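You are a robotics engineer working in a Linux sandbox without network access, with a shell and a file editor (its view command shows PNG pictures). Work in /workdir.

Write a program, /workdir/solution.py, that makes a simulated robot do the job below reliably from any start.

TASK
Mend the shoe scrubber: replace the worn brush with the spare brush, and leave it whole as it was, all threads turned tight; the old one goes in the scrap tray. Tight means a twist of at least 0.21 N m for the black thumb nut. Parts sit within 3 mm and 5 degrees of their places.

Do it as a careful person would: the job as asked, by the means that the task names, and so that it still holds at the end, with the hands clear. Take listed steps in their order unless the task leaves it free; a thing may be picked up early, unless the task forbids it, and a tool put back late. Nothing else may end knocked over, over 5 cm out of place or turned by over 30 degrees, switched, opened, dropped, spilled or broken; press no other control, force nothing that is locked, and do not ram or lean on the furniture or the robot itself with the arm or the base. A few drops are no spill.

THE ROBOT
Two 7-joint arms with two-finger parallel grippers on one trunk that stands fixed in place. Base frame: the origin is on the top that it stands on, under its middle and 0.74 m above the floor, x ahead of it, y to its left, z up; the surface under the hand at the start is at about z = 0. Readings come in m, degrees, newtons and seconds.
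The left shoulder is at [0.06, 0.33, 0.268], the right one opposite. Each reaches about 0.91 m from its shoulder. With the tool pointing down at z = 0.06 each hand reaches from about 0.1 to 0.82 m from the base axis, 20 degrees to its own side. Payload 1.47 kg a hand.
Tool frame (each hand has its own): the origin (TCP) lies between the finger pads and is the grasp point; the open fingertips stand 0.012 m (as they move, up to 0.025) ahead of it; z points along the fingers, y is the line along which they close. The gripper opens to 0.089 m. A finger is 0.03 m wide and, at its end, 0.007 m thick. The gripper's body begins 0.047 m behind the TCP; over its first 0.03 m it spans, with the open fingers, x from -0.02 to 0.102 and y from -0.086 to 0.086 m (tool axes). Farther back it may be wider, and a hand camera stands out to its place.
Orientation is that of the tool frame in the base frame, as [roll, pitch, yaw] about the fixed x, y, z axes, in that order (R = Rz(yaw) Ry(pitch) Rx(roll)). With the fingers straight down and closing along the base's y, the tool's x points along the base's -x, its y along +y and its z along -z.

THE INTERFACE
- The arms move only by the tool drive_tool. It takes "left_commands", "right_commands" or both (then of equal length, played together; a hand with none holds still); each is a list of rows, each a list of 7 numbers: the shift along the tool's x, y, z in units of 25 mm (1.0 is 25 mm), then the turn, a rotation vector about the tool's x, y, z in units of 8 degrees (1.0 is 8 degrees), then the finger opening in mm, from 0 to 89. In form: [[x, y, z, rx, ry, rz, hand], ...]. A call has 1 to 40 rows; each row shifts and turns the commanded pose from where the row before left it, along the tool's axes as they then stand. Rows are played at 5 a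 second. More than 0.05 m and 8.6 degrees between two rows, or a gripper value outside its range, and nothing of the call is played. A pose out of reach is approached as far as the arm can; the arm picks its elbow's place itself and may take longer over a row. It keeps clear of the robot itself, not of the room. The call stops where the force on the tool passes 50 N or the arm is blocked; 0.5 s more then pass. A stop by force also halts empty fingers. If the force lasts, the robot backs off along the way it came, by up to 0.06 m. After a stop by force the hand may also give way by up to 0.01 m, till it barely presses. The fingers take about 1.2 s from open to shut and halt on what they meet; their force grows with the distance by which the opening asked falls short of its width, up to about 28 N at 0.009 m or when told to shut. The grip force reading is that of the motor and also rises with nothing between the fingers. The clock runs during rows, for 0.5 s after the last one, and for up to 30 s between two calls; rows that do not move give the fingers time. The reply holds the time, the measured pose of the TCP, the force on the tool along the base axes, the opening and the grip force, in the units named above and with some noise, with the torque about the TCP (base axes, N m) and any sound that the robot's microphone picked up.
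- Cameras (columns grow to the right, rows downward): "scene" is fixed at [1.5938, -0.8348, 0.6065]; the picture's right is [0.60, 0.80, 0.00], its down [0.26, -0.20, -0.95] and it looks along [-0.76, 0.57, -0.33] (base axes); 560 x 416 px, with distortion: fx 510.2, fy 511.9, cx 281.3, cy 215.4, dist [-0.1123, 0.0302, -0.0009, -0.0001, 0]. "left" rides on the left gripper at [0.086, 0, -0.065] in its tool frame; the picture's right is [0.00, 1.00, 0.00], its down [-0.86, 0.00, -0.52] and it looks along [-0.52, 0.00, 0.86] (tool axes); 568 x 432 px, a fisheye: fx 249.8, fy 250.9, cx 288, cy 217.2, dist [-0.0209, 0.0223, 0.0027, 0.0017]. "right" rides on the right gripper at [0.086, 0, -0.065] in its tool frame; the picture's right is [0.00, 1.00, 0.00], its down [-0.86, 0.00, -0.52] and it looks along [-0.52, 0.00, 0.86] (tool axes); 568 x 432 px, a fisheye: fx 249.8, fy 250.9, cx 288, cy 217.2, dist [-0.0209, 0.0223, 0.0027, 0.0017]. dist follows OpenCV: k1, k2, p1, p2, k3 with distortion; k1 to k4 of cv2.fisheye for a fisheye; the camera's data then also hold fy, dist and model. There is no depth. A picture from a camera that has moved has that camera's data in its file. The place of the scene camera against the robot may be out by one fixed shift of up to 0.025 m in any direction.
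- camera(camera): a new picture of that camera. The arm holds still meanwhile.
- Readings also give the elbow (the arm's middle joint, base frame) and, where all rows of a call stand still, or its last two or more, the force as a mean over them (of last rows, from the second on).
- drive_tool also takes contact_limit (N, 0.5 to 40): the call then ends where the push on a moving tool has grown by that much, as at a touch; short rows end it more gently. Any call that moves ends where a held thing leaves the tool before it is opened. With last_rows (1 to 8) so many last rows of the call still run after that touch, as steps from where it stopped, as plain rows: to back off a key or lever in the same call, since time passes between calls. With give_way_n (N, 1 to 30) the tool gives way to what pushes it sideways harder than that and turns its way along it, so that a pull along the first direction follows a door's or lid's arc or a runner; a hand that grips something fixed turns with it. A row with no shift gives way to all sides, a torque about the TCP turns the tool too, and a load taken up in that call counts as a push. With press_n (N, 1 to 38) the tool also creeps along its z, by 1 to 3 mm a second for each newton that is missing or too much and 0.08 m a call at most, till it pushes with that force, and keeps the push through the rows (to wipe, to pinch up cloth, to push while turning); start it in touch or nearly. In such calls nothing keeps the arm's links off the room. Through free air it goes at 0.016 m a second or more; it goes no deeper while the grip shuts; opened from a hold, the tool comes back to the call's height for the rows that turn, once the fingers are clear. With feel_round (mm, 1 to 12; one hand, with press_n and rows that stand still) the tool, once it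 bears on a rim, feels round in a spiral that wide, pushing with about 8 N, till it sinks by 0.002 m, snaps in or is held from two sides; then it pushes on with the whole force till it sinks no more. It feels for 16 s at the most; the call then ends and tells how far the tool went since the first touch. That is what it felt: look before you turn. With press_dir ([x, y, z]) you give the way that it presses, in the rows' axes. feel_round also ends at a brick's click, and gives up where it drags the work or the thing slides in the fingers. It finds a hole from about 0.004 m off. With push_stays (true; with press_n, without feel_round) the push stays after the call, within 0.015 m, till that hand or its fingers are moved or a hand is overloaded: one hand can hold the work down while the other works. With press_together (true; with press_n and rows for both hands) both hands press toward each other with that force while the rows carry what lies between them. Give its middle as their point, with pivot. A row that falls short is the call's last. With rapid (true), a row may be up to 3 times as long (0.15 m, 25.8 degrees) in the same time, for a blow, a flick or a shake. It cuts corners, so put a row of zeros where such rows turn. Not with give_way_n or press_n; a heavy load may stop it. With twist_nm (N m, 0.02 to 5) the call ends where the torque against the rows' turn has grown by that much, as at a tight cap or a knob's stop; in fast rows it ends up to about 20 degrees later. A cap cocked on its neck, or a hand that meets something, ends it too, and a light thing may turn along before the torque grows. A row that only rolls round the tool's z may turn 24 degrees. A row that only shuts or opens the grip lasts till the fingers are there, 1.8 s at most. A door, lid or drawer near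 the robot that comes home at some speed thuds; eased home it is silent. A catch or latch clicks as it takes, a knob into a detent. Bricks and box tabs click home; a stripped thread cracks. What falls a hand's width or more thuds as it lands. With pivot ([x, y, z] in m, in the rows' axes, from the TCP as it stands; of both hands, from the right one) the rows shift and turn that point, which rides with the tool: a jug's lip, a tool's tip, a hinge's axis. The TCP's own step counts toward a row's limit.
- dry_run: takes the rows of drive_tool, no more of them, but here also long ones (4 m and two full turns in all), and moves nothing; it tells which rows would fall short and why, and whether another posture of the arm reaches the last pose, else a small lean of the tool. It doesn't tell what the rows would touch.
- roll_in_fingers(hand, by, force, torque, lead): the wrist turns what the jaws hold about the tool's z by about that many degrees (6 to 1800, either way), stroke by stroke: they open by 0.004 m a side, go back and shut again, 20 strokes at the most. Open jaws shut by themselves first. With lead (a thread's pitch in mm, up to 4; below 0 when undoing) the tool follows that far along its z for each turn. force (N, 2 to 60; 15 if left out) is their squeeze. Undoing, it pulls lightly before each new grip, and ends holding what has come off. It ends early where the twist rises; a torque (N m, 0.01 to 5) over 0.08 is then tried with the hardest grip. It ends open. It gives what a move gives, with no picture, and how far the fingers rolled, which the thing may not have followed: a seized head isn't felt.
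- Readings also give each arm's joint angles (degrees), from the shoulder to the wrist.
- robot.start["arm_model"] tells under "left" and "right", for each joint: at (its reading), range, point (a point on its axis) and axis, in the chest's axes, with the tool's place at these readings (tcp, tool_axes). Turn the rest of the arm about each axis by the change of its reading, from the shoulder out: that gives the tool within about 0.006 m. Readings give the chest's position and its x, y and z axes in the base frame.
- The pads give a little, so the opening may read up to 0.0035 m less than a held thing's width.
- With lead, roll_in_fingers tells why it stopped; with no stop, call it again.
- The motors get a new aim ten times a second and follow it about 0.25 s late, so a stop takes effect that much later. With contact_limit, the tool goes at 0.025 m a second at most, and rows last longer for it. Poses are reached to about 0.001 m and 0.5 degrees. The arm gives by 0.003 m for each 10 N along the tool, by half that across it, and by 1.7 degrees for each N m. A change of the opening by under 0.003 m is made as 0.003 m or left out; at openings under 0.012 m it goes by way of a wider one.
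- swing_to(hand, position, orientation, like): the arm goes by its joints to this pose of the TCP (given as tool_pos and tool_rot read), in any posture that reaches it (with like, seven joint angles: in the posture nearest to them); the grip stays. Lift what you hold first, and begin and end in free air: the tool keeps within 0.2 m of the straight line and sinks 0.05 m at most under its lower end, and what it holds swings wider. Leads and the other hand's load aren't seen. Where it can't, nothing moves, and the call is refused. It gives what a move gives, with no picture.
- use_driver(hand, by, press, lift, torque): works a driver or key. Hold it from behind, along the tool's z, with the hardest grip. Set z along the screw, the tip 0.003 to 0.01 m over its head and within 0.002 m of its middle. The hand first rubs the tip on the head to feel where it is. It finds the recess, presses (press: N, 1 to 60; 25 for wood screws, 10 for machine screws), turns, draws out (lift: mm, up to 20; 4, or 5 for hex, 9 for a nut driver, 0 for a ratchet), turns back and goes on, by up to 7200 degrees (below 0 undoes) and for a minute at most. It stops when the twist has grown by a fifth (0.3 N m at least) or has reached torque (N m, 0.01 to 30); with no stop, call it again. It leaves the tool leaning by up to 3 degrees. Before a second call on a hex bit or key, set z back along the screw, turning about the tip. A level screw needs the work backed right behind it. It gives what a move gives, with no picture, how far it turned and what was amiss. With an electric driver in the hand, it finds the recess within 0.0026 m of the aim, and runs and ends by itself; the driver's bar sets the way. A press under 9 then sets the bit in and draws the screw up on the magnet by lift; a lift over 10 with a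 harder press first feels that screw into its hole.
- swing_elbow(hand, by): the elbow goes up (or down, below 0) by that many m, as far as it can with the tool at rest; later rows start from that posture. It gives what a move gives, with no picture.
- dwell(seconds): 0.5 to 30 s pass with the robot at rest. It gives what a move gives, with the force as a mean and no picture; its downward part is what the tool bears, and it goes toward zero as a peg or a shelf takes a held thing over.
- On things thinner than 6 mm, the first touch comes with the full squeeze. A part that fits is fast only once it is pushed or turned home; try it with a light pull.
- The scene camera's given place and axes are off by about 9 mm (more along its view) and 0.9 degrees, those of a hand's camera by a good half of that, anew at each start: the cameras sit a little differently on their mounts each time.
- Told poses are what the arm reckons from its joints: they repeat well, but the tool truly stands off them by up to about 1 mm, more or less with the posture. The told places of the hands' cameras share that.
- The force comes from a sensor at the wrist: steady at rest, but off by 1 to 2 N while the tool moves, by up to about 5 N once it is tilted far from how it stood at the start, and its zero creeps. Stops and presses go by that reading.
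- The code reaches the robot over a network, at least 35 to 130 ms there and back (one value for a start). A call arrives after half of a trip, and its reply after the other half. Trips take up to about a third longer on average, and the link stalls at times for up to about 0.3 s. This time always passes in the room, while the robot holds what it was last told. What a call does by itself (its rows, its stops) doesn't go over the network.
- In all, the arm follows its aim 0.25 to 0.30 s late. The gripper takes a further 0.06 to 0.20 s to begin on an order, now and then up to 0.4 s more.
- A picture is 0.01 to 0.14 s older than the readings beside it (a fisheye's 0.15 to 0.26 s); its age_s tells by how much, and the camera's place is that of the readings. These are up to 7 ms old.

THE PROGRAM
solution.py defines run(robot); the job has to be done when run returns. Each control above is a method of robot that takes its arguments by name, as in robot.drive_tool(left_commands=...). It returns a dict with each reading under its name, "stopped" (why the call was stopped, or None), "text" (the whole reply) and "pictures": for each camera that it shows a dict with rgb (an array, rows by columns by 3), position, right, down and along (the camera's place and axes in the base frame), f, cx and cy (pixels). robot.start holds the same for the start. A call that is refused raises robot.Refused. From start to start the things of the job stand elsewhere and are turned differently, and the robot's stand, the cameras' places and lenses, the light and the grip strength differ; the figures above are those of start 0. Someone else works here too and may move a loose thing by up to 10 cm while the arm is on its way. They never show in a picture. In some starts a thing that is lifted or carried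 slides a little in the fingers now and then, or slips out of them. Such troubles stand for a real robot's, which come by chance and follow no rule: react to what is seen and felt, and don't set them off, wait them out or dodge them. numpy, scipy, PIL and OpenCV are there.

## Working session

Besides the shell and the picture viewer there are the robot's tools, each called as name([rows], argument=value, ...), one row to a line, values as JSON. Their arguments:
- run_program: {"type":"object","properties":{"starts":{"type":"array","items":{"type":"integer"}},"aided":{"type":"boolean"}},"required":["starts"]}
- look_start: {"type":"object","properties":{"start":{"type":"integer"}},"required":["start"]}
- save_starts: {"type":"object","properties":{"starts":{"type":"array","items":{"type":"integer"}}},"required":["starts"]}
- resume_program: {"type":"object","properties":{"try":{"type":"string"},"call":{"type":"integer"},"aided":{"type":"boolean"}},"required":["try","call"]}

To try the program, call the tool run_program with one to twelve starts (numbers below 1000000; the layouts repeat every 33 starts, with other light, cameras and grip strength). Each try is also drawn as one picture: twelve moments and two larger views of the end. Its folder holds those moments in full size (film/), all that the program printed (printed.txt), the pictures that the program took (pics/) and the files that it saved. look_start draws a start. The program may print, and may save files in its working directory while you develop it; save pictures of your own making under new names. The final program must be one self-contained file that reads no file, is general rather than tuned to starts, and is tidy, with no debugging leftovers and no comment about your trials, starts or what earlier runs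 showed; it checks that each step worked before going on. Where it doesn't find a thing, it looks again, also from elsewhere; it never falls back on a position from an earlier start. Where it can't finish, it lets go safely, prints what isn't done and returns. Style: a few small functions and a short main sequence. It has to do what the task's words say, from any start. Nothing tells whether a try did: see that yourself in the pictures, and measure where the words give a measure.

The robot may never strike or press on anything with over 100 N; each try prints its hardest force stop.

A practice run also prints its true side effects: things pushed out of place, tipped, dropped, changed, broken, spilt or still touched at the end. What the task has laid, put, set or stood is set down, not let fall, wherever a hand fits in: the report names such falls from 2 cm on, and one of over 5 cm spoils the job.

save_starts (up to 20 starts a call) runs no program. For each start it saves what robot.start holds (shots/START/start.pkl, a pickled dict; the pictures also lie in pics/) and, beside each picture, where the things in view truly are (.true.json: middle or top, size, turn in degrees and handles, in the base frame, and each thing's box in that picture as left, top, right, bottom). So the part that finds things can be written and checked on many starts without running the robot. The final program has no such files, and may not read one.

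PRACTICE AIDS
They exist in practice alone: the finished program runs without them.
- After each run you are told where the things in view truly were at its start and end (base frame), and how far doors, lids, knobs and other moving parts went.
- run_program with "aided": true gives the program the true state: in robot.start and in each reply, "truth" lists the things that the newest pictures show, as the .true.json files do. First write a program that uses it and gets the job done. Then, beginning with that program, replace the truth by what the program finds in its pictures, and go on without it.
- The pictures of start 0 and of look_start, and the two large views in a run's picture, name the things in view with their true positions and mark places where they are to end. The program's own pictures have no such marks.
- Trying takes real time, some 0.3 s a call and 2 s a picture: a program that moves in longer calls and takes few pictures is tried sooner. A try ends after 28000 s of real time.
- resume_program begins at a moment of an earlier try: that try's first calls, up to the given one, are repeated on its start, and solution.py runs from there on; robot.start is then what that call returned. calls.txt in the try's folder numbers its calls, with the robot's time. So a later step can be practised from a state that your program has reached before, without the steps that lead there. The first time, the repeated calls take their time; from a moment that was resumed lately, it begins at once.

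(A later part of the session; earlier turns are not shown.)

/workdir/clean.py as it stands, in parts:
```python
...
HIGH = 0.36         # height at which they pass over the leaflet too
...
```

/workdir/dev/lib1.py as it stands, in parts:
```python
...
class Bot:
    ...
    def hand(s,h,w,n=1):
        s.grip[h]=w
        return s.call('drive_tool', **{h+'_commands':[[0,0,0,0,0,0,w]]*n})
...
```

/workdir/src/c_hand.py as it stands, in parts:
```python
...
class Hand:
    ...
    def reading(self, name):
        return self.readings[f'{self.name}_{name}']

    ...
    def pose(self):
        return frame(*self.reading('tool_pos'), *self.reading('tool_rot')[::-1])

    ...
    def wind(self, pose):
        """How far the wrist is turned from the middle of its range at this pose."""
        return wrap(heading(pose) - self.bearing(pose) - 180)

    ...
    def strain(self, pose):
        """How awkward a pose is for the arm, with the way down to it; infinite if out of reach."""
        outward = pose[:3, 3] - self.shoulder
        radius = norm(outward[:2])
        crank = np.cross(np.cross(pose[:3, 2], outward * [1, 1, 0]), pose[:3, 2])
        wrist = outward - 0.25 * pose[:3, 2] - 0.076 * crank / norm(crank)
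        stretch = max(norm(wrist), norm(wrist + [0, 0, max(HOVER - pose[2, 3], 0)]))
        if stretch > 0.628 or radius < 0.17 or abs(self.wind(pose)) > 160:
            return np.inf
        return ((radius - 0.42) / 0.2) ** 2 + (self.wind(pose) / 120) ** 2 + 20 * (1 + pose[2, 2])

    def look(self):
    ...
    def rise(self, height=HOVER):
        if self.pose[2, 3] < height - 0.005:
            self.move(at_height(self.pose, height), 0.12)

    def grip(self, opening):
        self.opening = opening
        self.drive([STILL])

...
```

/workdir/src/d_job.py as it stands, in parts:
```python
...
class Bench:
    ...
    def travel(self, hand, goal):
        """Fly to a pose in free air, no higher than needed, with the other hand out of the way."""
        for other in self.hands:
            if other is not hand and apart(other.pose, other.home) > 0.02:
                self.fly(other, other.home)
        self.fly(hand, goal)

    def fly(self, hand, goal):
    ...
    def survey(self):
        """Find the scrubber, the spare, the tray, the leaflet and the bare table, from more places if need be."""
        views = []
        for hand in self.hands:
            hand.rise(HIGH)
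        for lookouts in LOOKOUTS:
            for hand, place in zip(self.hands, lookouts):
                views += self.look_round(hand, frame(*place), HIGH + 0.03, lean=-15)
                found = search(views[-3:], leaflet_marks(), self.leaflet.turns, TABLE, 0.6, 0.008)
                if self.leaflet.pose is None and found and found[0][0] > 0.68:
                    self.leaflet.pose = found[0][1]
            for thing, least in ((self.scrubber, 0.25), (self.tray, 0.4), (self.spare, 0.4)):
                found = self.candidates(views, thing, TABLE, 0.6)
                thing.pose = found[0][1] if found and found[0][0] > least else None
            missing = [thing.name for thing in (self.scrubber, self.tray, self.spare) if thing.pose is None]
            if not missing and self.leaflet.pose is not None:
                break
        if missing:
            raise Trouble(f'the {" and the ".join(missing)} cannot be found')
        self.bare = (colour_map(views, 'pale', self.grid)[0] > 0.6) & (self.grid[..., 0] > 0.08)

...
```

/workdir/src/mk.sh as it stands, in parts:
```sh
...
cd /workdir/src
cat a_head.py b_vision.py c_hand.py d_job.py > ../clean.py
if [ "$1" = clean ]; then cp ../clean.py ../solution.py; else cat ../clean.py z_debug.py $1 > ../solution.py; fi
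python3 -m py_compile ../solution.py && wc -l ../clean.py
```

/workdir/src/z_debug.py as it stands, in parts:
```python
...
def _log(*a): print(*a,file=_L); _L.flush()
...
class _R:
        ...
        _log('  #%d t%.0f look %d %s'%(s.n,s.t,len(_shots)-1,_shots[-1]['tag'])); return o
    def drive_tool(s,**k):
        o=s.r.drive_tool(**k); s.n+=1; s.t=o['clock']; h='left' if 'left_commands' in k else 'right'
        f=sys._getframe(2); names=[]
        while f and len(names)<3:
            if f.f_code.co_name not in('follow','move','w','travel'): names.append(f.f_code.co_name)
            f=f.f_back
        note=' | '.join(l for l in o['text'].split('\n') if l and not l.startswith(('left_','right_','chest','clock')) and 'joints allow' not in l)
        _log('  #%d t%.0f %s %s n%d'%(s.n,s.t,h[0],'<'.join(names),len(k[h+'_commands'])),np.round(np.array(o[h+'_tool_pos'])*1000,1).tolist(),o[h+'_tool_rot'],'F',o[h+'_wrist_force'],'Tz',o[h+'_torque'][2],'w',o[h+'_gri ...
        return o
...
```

View /workdir/start0/pics/000_scene.png

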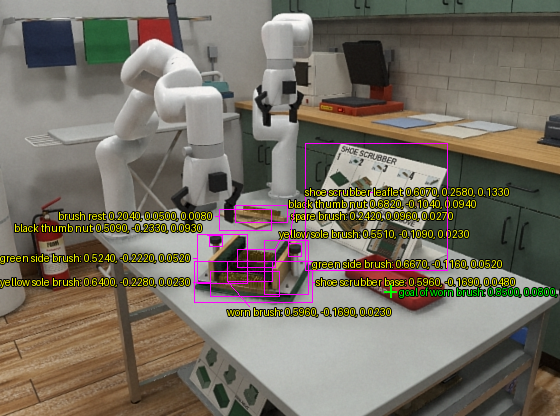

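```bash
cd /workdir/src; cat mk.sh; python3 - <<'E'
import re
s=open('c_hand.py').read()
s=s.replace("""        if stretch > 0.628 or radius < 0.17 or abs(self.wind(pose)) > 160:
            return np.inf
        return ((radius - 0.42) / 0.2) ** 2 + (self.wind(pose) / 120) ** 2 + 20 * (1 + pose[2, 2])
""","""        from_other_arm = norm(pose[:2, 3] - self.shoulder[:2] * [1, -1])
        if stretch > 0.628 or radius < 0.16 or from_other_arm < 0.25 or abs(self.wind(pose)) > 160:
            return np.inf
        return (((radius - 0.42) / 0.2) ** 2 + (max(0.42 - from_other_arm, 0) / 0.08) ** 2
                + (self.wind(pose) / 120) ** 2 + 20 * (1 + pose[2, 2]))
""")
s=s.replace("""    def grip(self, opening):""","""    def lift_elbow(self):
        if abs(self.reading('joint angles')[2]) > 15:
            self.readings = self.robot.swing_elbow(hand=self.name, by=0.3)

    def grip(self, opening):""")
open('c_hand.py','w').write(s)
s=open('d_job.py').read()
s=s.replace("""            hand.rise(HIGH)
        for lookouts""","""            hand.rise(HIGH)
            hand.lift_elbow()
        for lookouts""")
s=s.replace("""                self.fly(other, other.home)
""","""                self.fly(other, other.home)
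                other.lift_elbow()
""")
open('d_job.py','w').write(s)
s=open('z_debug.py').read()
s=s.replace("""    def drive_tool(s,**k):""","""    def swing_elbow(s,**k):
        o=s.r.swing_elbow(**k); s.n+=1; s.t=o['clock']; h=k['hand']
        _log('  #%d t%.0f %s elbow'%(s.n,s.t,h[0]),np.round(np.array(o[h+'_tool_pos'])*1000,1).tolist(),o[h+'_tool_rot'],'q',[round(x) for x in o[h+'_joint angles']],o['stopped']); return o
    def drive_tool(s,**k):""")
open('z_debug.py','w').write(s)
E
./mk.sh; cd ../dev; timeout 500 python3 t6.py | cut -c1-250
```

```text
#!/bin/bash
cd /workdir/src
cat a_head.py b_vision.py c_hand.py d_job.py > ../clean.py
if [ "$1" = clean ]; then cp ../clean.py ../solution.py; else cat ../clean.py z_debug.py $1 > ../solution.py; fi
python3 -m py_compile ../solution.py && wc -l ../clean.py
1037 ../clean.py
0 1s r1.5>0(0.47,-0.03) r0.0>0(0.44,-0.30) r1.6>0(0.35,-0.06) r0.4>0(0.35,-0.28) r0.4>1(0.55,0.06) r2.5>0.4 [ 0.    0.   -0.04] [5.29 5.31]
1 1s l0.0>0(0.30,-0.06) l0.6>0(0.43,0.33) l0.2>0(0.27,0.54) l0.5>0(0.55,0.56) l0.5>1.1 l0.6>0.5 [-0.  0.  0.] [5.32 5.33]
2 1s l0.4>0(0.20,0.02) l0.1>0(0.46,0.38) l0.4>0(0.22,-0.10) l0.2>0(0.57,0.49) l0.7>0.8 l0.0>0.7 [-0.02  0.    0.  ] [5.35 5.32]
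3 1s l0.0>0(0.29,-0.08) l0.9>0(0.41,0.31) l0.3>0(0.53,0.47) l0.9>0(0.25,0.55) l0.5>1.2 l0.4>0.5 [ 0.03  0.   -0.05] [5.26 5.03]
4 1s r0.3>0(0.41,-0.11) l0.7>0(0.47,0.41) r0.5>0(0.52,-0.23) l0.8>0(0.31,0.57) r0.8>0.8 l0.8>0.3 [-0.04  0.    0.01] [5.34 5.26]
5 1s r0.2>0(0.36,-0.15) l0.7>0(0.36,0.15) r0.2>0(0.46,0.01) l1.1>0(0.55,0.37) r0.5>0.5 l0.2>0.3 [ 0.01  0.   -0.04] [5.26 5.27]
6 1s l0.2>0(0.30,-0.02) l1.4>0(0.41,0.32) l0.5>0(0.21,-0.10) l1.3>0(0.19,0.56) l1.1>0.8 l0.1>1.1 [-0.03  0.   -0.02] [5.25 5.25]
7 1s l0.1>0(0.34,0.00) l0.8>0(0.42,0.47) l0.3>0(0.23,-0.06) l0.8>0(0.52,0.58) l0.7>0.9 l0.2>0.7 [-0.04  0.    0.  ] [5.31 5.24]
8 1s r1.0>0(0.42,0.01) r0.0>0(0.40,-0.28) r1.2>0(0.25,-0.07) r0.3>0(0.29,-0.26) r3.7>7.8 r1.8>0.2 [ 0.02  0.   -0.1 ] [5.31 5.36]
9 1s r0.4>0(0.38,-0.11) l0.1>0(0.40,0.17) r0.8>0(0.26,-0.19) l0.1>0(0.52,0.43) r0.4>0.6 l0.7>0.4 [ 0.02  0.   -0.07] [5.19 5.28]
10 1s r0.3>0(0.39,-0.06) l1.0>0(0.40,0.20) r0.9>0(0.41,0.07) l1.0>0(0.50,0.34) r2.0>0.7 l0.6>0.6 [ 0.01  0.   -0.04] [5.15 5.14]
11 1s r0.1>0(0.42,-0.24) l1.0>0(0.32,0.56) r0.2>0(0.58,-0.27) l1.1>0(0.45,0.41) r1.2>1.2 l1.1>0.3 [-0.05  0.   -0.01] [5.04 5.34]
12 1s r0.5>0(0.39,-0.01) l1.4>0(0.37,0.18) l0.8>0(0.38,0.05) l1.4>0(0.23,0.50) l0.7>1.6 l0.5>0.7 [ 0.01  0.   -0.06] [5.11 5.33]
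13 1s r0.5>0(0.35,-0.12) l0.4>0(0.36,0.18) r0.9>0(0.41,-0.07) l0.3>0(0.43,0.20) r0.6>0.8 l0.1>0.4 [-0.04  0.   -0.01] [5.21 5.25]
14 1s r0.3>0(0.33,-0.14) l0.9>0(0.37,0.11) r0.3>0(0.43,-0.02) l1.2>0(0.33,0.52) r0.9>0.5 l0.1>0.3 [ 0.    0.   -0.04] [5.2  5.39]
15 1s l0.2>0(0.42,-0.04) l0.8>0(0.30,0.31) l0.3>0(0.55,0.44) l0.8>0(0.23,0.55) l0.6>1.7 l1.5>0.6 [-0.01  0.    0.  ] [5.29 5.34]
16 1s r0.7>0(0.39,-0.03) l0.9>0(0.35,0.28) l0.7>0(0.54,0.45) l0.8>0(0.20,0.57) l0.7>1.5 l1.0>0.7 [ 0.08  0.   -0.1 ] [5.28 5.23]
17 1s r0.5>0(0.36,-0.12) l0.2>0(0.41,0.13) r0.8>0(0.42,-0.07) l0.2>0(0.51,0.36) r0.5>0.9 l0.4>0.5 [ 0.02  0.   -0.05] [5.42 5.29]
18 1s r0.2>0(0.42,-0.01) l0.8>0(0.43,0.15) l0.5>0(0.48,0.42) l0.8>0(0.31,0.55) l0.5>1.3 l0.2>0.5 [-0.02  0.   -0.04] [5.27 5.28]
19 1s r0.7>0(0.36,-0.02) l1.2>0(0.38,0.07) l1.0>0(0.34,-0.11) l1.2>0(0.34,0.51) r2.8>0.6 l0.6>0.8 [-0.03  0.   -0.06] [5.46 5.23]
20 1s r0.5>0(0.36,-0.06) l0.9>0(0.36,0.11) r0.7>0(0.46,-0.01) l1.0>0(0.36,0.21) r1.2>0.7 l0.3>0.4 [ 0.01  0.   -0.05] [5.21 5.23]
21 1s l0.0>0(0.43,-0.05) l0.9>0(0.43,0.24) r0.1>0(0.21,-0.09) l1.0>0(0.29,0.54) r1.2>0.4 l0.1>0.3 [-0.01  0.   -0.01] [5.05 5.29]
22 1s r0.5>0(0.36,-0.08) l0.8>0(0.38,0.12) r0.7>0(0.32,-0.24) l0.8>0(0.34,0.53) r1.0>0.6 l0.4>0.4 [ 0.02  0.   -0.09] [5.27 5.32]
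23 1s l0.4>0(0.39,0.07) l1.6>0(0.37,0.21) l0.6>0(0.41,-0.03) l1.5>0(0.25,0.55) l0.8>1.7 l0.3>0.8 [ 0.04  0.   -0.1 ] [5.2  5.29]
24 1s l0.3>0(0.39,0.04) l1.3>0(0.40,0.21) l0.5>0(0.38,-0.07) l1.3>0(0.25,0.59) l0.9>2.3 l0.5>0.9 [-0.07  0.    0.02] [5.32 5.4 ]
25 1s r0.5>0(0.39,-0.09) l0.5>0(0.40,0.11) r0.7>0(0.58,-0.27) l0.6>0(0.29,0.26) r0.4>0.8 l0.3>0.4 [ 0.03  0.   -0.07] [5.18 5.19]
26 1s r0.3>0(0.32,-0.14) l0.9>0(0.38,0.13) r0.4>0(0.43,-0.10) l1.0>0(0.30,0.49) r1.1>0.3 l0.4>0.3 [ 0.02  0.   -0.05] [5.32 5.2 ]
27 1s r0.2>0(0.40,-0.13) l0.7>0(0.38,0.13) r0.2>0(0.30,-0.25) l1.0>0(0.40,0.52) r0.5>0.5 l0.7>0.2 [-0.13  0.    0.07] [5.23 5.27]
28 1s l0.1>0(0.43,0.05) l1.3>0(0.41,0.17) l0.4>0(0.37,0.52) l1.3>0(0.55,0.47) l0.8>0.9 l0.3>0.8 [ 0.03  0.   -0.06] [5.18 5.06]
29 1s r0.8>0(0.30,-0.09) l1.5>0(0.36,0.11) l1.0>0(0.33,-0.03) l1.4>0(0.47,0.45) l0.8>2.1 l1.5>0.9 [ 0.02  0.   -0.06] [5.32 5.26]
30 1s r0.2>0(0.42,-0.13) l0.6>0(0.44,0.52) l0.4>0(0.34,0.56) l0.6>0(0.55,0.50) r1.4>1.0 l0.5>0.5 [ 0.02  0.   -0.08] [5.25 5.34]
31 1s r0.5>0(0.37,-0.05) l1.3>0(0.38,0.18) l0.8>0(0.41,0.03) l1.3>0(0.51,0.39) r2.9>0.4 l0.7>0.7 [-0.03  0.   -0.04] [5.21 5.19]
32 1s l0.0>0(0.41,-0.03) l1.2>0(0.38,0.25) r0.2>0(0.24,-0.09) l1.5>0(0.31,0.56) l0.4>1.4 l0.3>0.4 [ 0.01  0.   -0.06] [5.27 5.36]
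```

run_program(starts=[1,5,0,23], aided=true)

```text
start 1: the program ran to its end; ended at 371 s after 169 calls; force stops 0; side effects: ss worn is still touched; picture: runs/013_start1/film.png
truly, at the start (base frame, m): shoe scrubber base middle [0.313, 0.134, 0.048], turned -93.0 degrees; spare brush middle [0.363, 0.414, 0.028], turned 81.0 degrees; yellow sole brush middle [0.239, 0.138, 0.023], turned -93.0 degrees; yellow sole brush middle [0.387, 0.13, 0.023], turned -93.0 degrees; green side brush middle [0.318, 0.223, 0.052], turned 87.0 degrees; green side brush middle [0.308, 0.045, 0.052], turned -93.0 degrees; black thumb nut middle [0.319, 0.242, 0.093], turned -93.0 degrees; black thumb nut middle [0.307, 0.026, 0.093], turned -93.0 degrees; worn brush middle [0.313, 0.134, 0.023], turned -93.0 degrees; scrap top [0.398, -0.16, 0.004], turned -121.0 degrees; shoe scrubber leaflet middle [0.59, 0.214, 0.133], turned -98.0 degrees; scrap tray middle [0.398, -0.16, 0.018], turned -121.0 degrees; brush rest middle [0.381, 0.495, 0.008], turned -84.0 degrees
truly, at the end (base frame, m): shoe scrubber base middle [0.315, 0.138, 0.048], turned -93.0 degrees; spare brush middle [0.363, 0.414, 0.028], turned 81.0 degrees; yellow sole brush middle [0.241, 0.142, 0.023], turned -93.0 degrees; yellow sole brush middle [0.389, 0.134, 0.023], turned -93.0 degrees; green side brush middle [0.226, 0.56, 0.031], turned 150.0 degrees; green side brush middle [0.565, 0.528, 0.031], turned -75.0 degrees; black thumb nut middle [0.44, 0.329, 0.011], turned 164.0 degrees; black thumb nut middle [0.279, -0.059, 0.011], turned -14.0 degrees; worn brush middle [0.402, -0.159, 0.18], turned -122.0 degrees; scrap top [0.398, -0.16, 0.004], turned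 -121.0 degrees; scrap tray middle [0.398, -0.16, 0.018], turned -121.0 degrees; prize goods board middle [0.36, -0.28, -0.18], turned -90.0 degrees; shoe scrubber leaflet middle [0.59, 0.214, 0.133], turned -98.0 degrees
), thing, 0.12):
       ~~~~~~~~~~^^^^^^^^^^^^^^^^^^^^^^^^^^^^^^^^^^^^^^^^^^^^^^^^^^^^^^^^^^^^^^^^^^^^^^^^^^^^^^^^^^^^^^^^^
  File "solution.py", line 1076, in w
    if after: after(r,*a,**k)
              ~~~~~^^^^^^^^^^
  File "solution.py", line 1090, in <lambda>
    _wrap(Bench,'sight',lambda r,b,v,t,rad:_log('   sight',t.name,r,_tr(t.name)))
                                                                    ~~~^^^^^^^^
  File "solution.py", line 1047, in _tr
    return [(t['centre'],t['yaw'],t.get('tilt')) for t in _truth[0] if t['name']==key]
             ~^^^^^^^^^^
KeyError: 'centre'

start 5: the program ran to its end; ended at 385 s after 177 calls; force stops 0; side effects: ss worn is still touched; picture: runs/013_start5/film.png
truly, at the start (base frame, m): shoe scrubber base middle [0.232, 0.01, 0.048], turned -63.0 degrees; spare brush middle [0.403, 0.412, 0.029], turned 36.0 degrees; yellow sole brush middle [0.166, -0.023, 0.023], turned -63.0 degrees; yellow sole brush middle [0.298, 0.044, 0.023], turned -63.0 degrees; green side brush middle [0.192, 0.09, 0.052], turned 117.0 degrees; green side brush middle [0.272, -0.069, 0.052], turned -63.0 degrees; black thumb nut middle [0.183, 0.107, 0.093], turned -63.0 degrees; black thumb nut middle [0.281, -0.086, 0.094], turned -63.0 degrees; worn brush middle [0.232, 0.01, 0.023], turned -63.0 degrees; scrap top [0.442, -0.343, 0.004], turned -83.0 degrees; shoe scrubber leaflet middle [0.623, 0.036, 0.133], turned -93.0 degrees; scrap tray middle [0.442, -0.343, 0.018],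 turned -83.0 degrees; brush rest middle [0.381, 0.338, 0.008], turned -86.0 degrees
truly, at the end (base frame, m): shoe scrubber base middle [0.231, 0.01, 0.048], turned -63.0 degrees; spare brush middle [0.403, 0.412, 0.029], turned 36.0 degrees; yellow sole brush middle [0.165, -0.024, 0.023], turned -63.0 degrees; yellow sole brush middle [0.298, 0.043, 0.023], turned -63.0 degrees; green side brush middle [0.441, 0.1, 0.031], turned 0.0 degrees; green side brush middle [0.282, -0.29, 0.031], turned 0.0 degrees; black thumb nut middle [0.37, 0.14, 0.011], turned 85.0 degrees; black thumb nut middle [0.361, -0.15, 0.011], turned -39.0 degrees; worn brush middle [0.44, -0.341, 0.18], turned 98.0 degrees; scrap tray middle [0.442, -0.343, 0.018], turned -83.0 degrees; shoe scrubber leaflet middle [0.623, 0.036, 0.133], turned -93.0 degrees
), thing, 0.12):
       ~~~~~~~~~~^^^^^^^^^^^^^^^^^^^^^^^^^^^^^^^^^^^^^^^^^^^^^^^^^^^^^^^^^^^^^^^^^^^^^^^^^^^^^^^^^^^^^^^^^
  File "solution.py", line 1076, in w
    if after: after(r,*a,**k)
              ~~~~~^^^^^^^^^^
  File "solution.py", line 1090, in <lambda>
    _wrap(Bench,'sight',lambda r,b,v,t,rad:_log('   sight',t.name,r,_tr(t.name)))
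                                                                    ~~~^^^^^^^^
  File "solution.py", line 1047, in _tr
    return [(t['centre'],t['yaw'],t.get('tilt')) for t in _truth[0] if t['name']==key]
             ~^^^^^^^^^^
KeyError: 'centre'

start 0: the program ran to its end; ended at 418 s after 205 calls; force stops 0; side effects: none; picture: runs/013_start0/film.png
truly, at the start (base frame, m): shoe scrubber base middle [0.596, -0.169, 0.048], turned 37.0 degrees; spare brush middle [0.242, 0.096, 0.027], turned -143.0 degrees; yellow sole brush middle [0.64, -0.228, 0.023], turned 37.0 degrees; yellow sole brush middle [0.551, -0.109, 0.023], turned 37.0 degrees; green side brush middle [0.524, -0.222, 0.052], turned -143.0 degrees; green side brush middle [0.667, -0.116, 0.052], turned 37.0 degrees; black thumb nut middle [0.509, -0.233, 0.093], turned 37.0 degrees; black thumb nut middle [0.682, -0.104, 0.094], turned 37.0 degrees; worn brush middle [0.596, -0.169, 0.023], turned 37.0 degrees; scrap top [0.85, 0.08, 0.004], turned 0.0 degrees; shoe scrubber leaflet middle [0.607, 0.258, 0.133], turned 0.0 degrees; brush rest middle [0.204, 0.05, 0.008], turned 7.0 degrees
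truly, at the end (base frame, m): shoe scrubber base middle [0.596, -0.169, 0.048], turned 37.0 degrees; spare brush middle [0.242, 0.096, 0.027], turned -143.0 degrees; yellow sole brush middle [0.64, -0.228, 0.023], turned 37.0 degrees; yellow sole brush middle [0.552, -0.109, 0.023], turned 37.0 degrees; green side brush middle [0.293, -0.24, 0.031], turned 30.0 degrees; green side brush middle [0.369, -0.065, 0.031], turned 165.0 degrees; black thumb nut middle [0.43, -0.281, 0.011], turned 112.0 degrees; black thumb nut middle [0.47, -0.031, 0.011], turned -174.0 degrees; worn brush middle [0.596, -0.169, 0.023], turned 37.0 degrees; scrap top [0.85, 0.08, 0.004], turned 0.0 degrees
Trying again: the fingers do not get round the worn brush.
Trying again: the fingers do not get round the worn brush.
Trying again: the fingers do not get round the worn brush.
Trying again: the fingers do not get round the worn brush.
Stopped: the fingers do not get round the worn brush. Not done: putting the worn brush in the scrap tray, fitting the spare brush, putting back a side brush, putting back a side brush, putting back a thumb nut, putting back a thumb nut.

start 23: the program ran to its end; ended at 356 s after 166 calls; force stops 0; side effects: ss worn is still touched; picture: runs/013_start23/film.png
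truly, at the start (base frame, m): shoe scrubber base middle [0.211, 0.118, 0.048], turned -82.0 degrees; spare brush middle [0.373, 0.415, 0.03], turned -160.0 degrees; yellow sole brush middle [0.138, 0.108, 0.023], turned -82.0 degrees; yellow sole brush middle [0.284, 0.129, 0.023], turned -82.0 degrees; green side brush middle [0.199, 0.206, 0.052], turned 98.0 degrees; green side brush middle [0.224, 0.03, 0.052], turned -82.0 degrees; black thumb nut middle [0.196, 0.225, 0.093], turned -82.0 degrees; black thumb nut middle [0.226, 0.011, 0.094], turned -82.0 degrees; worn brush middle [0.211, 0.118, 0.023], turned -82.0 degrees; scrap top [0.389, -0.218, 0.004], turned -114.0 degrees; brush rest middle [0.381, 0.453, 0.008], turned -109.0 degrees; scrap tray middle [0.389, -0.218, 0.018], turned -114.0 degrees; shoe scrubber leaflet middle [0.626, 0.136, 0.133], turned -93.0 degrees
truly, at the end (base frame, m): shoe scrubber base middle [0.211, 0.118, 0.048], turned -82.0 degrees; spare brush middle [0.373, 0.415, 0.03], turned -160.0 degrees; yellow sole brush middle [0.138, 0.108, 0.023], turned -82.0 degrees; yellow sole brush middle [0.284, 0.129, 0.023], turned -82.0 degrees; green side brush middle [0.257, 0.51, 0.031], turned 151.0 degrees; green side brush middle [0.449, 0.163, 0.031], turned -165.0 degrees; black thumb nut middle [0.369, 0.208, 0.011], turned 22.0 degrees; black thumb nut middle [0.389, 0.079, 0.011], turned -26.0 degrees; worn brush middle [0.398, -0.204, 0.18], turned -114.0 degrees; scrap top [0.389, -0.218, 0.004], turned -114.0 degrees; scrap tray middle [0.389, -0.218, 0.018], turned -114.0 degrees; prize goods board middle [0.36, -0.33, -0.18], turned -90.0 degrees; shoe scrubber leaflet middle [0.626, 0.136, 0.133], turned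 -93.0 degrees
), thing, 0.12):
       ~~~~~~~~~~^^^^^^^^^^^^^^^^^^^^^^^^^^^^^^^^^^^^^^^^^^^^^^^^^^^^^^^^^^^^^^^^^^^^^^^^^^^^^^^^^^^^^^^^^
  File "solution.py", line 1076, in w
    if after: after(r,*a,**k)
              ~~~~~^^^^^^^^^^
  File "solution.py", line 1090, in <lambda>
    _wrap(Bench,'sight',lambda r,b,v,t,rad:_log('   sight',t.name,r,_tr(t.name)))
                                                                    ~~~^^^^^^^^
  File "solution.py", line 1047, in _tr
    return [(t['centre'],t['yaw'],t.get('tilt')) for t in _truth[0] if t['name']==key]
             ~^^^^^^^^^^
KeyError: 'centre'
```

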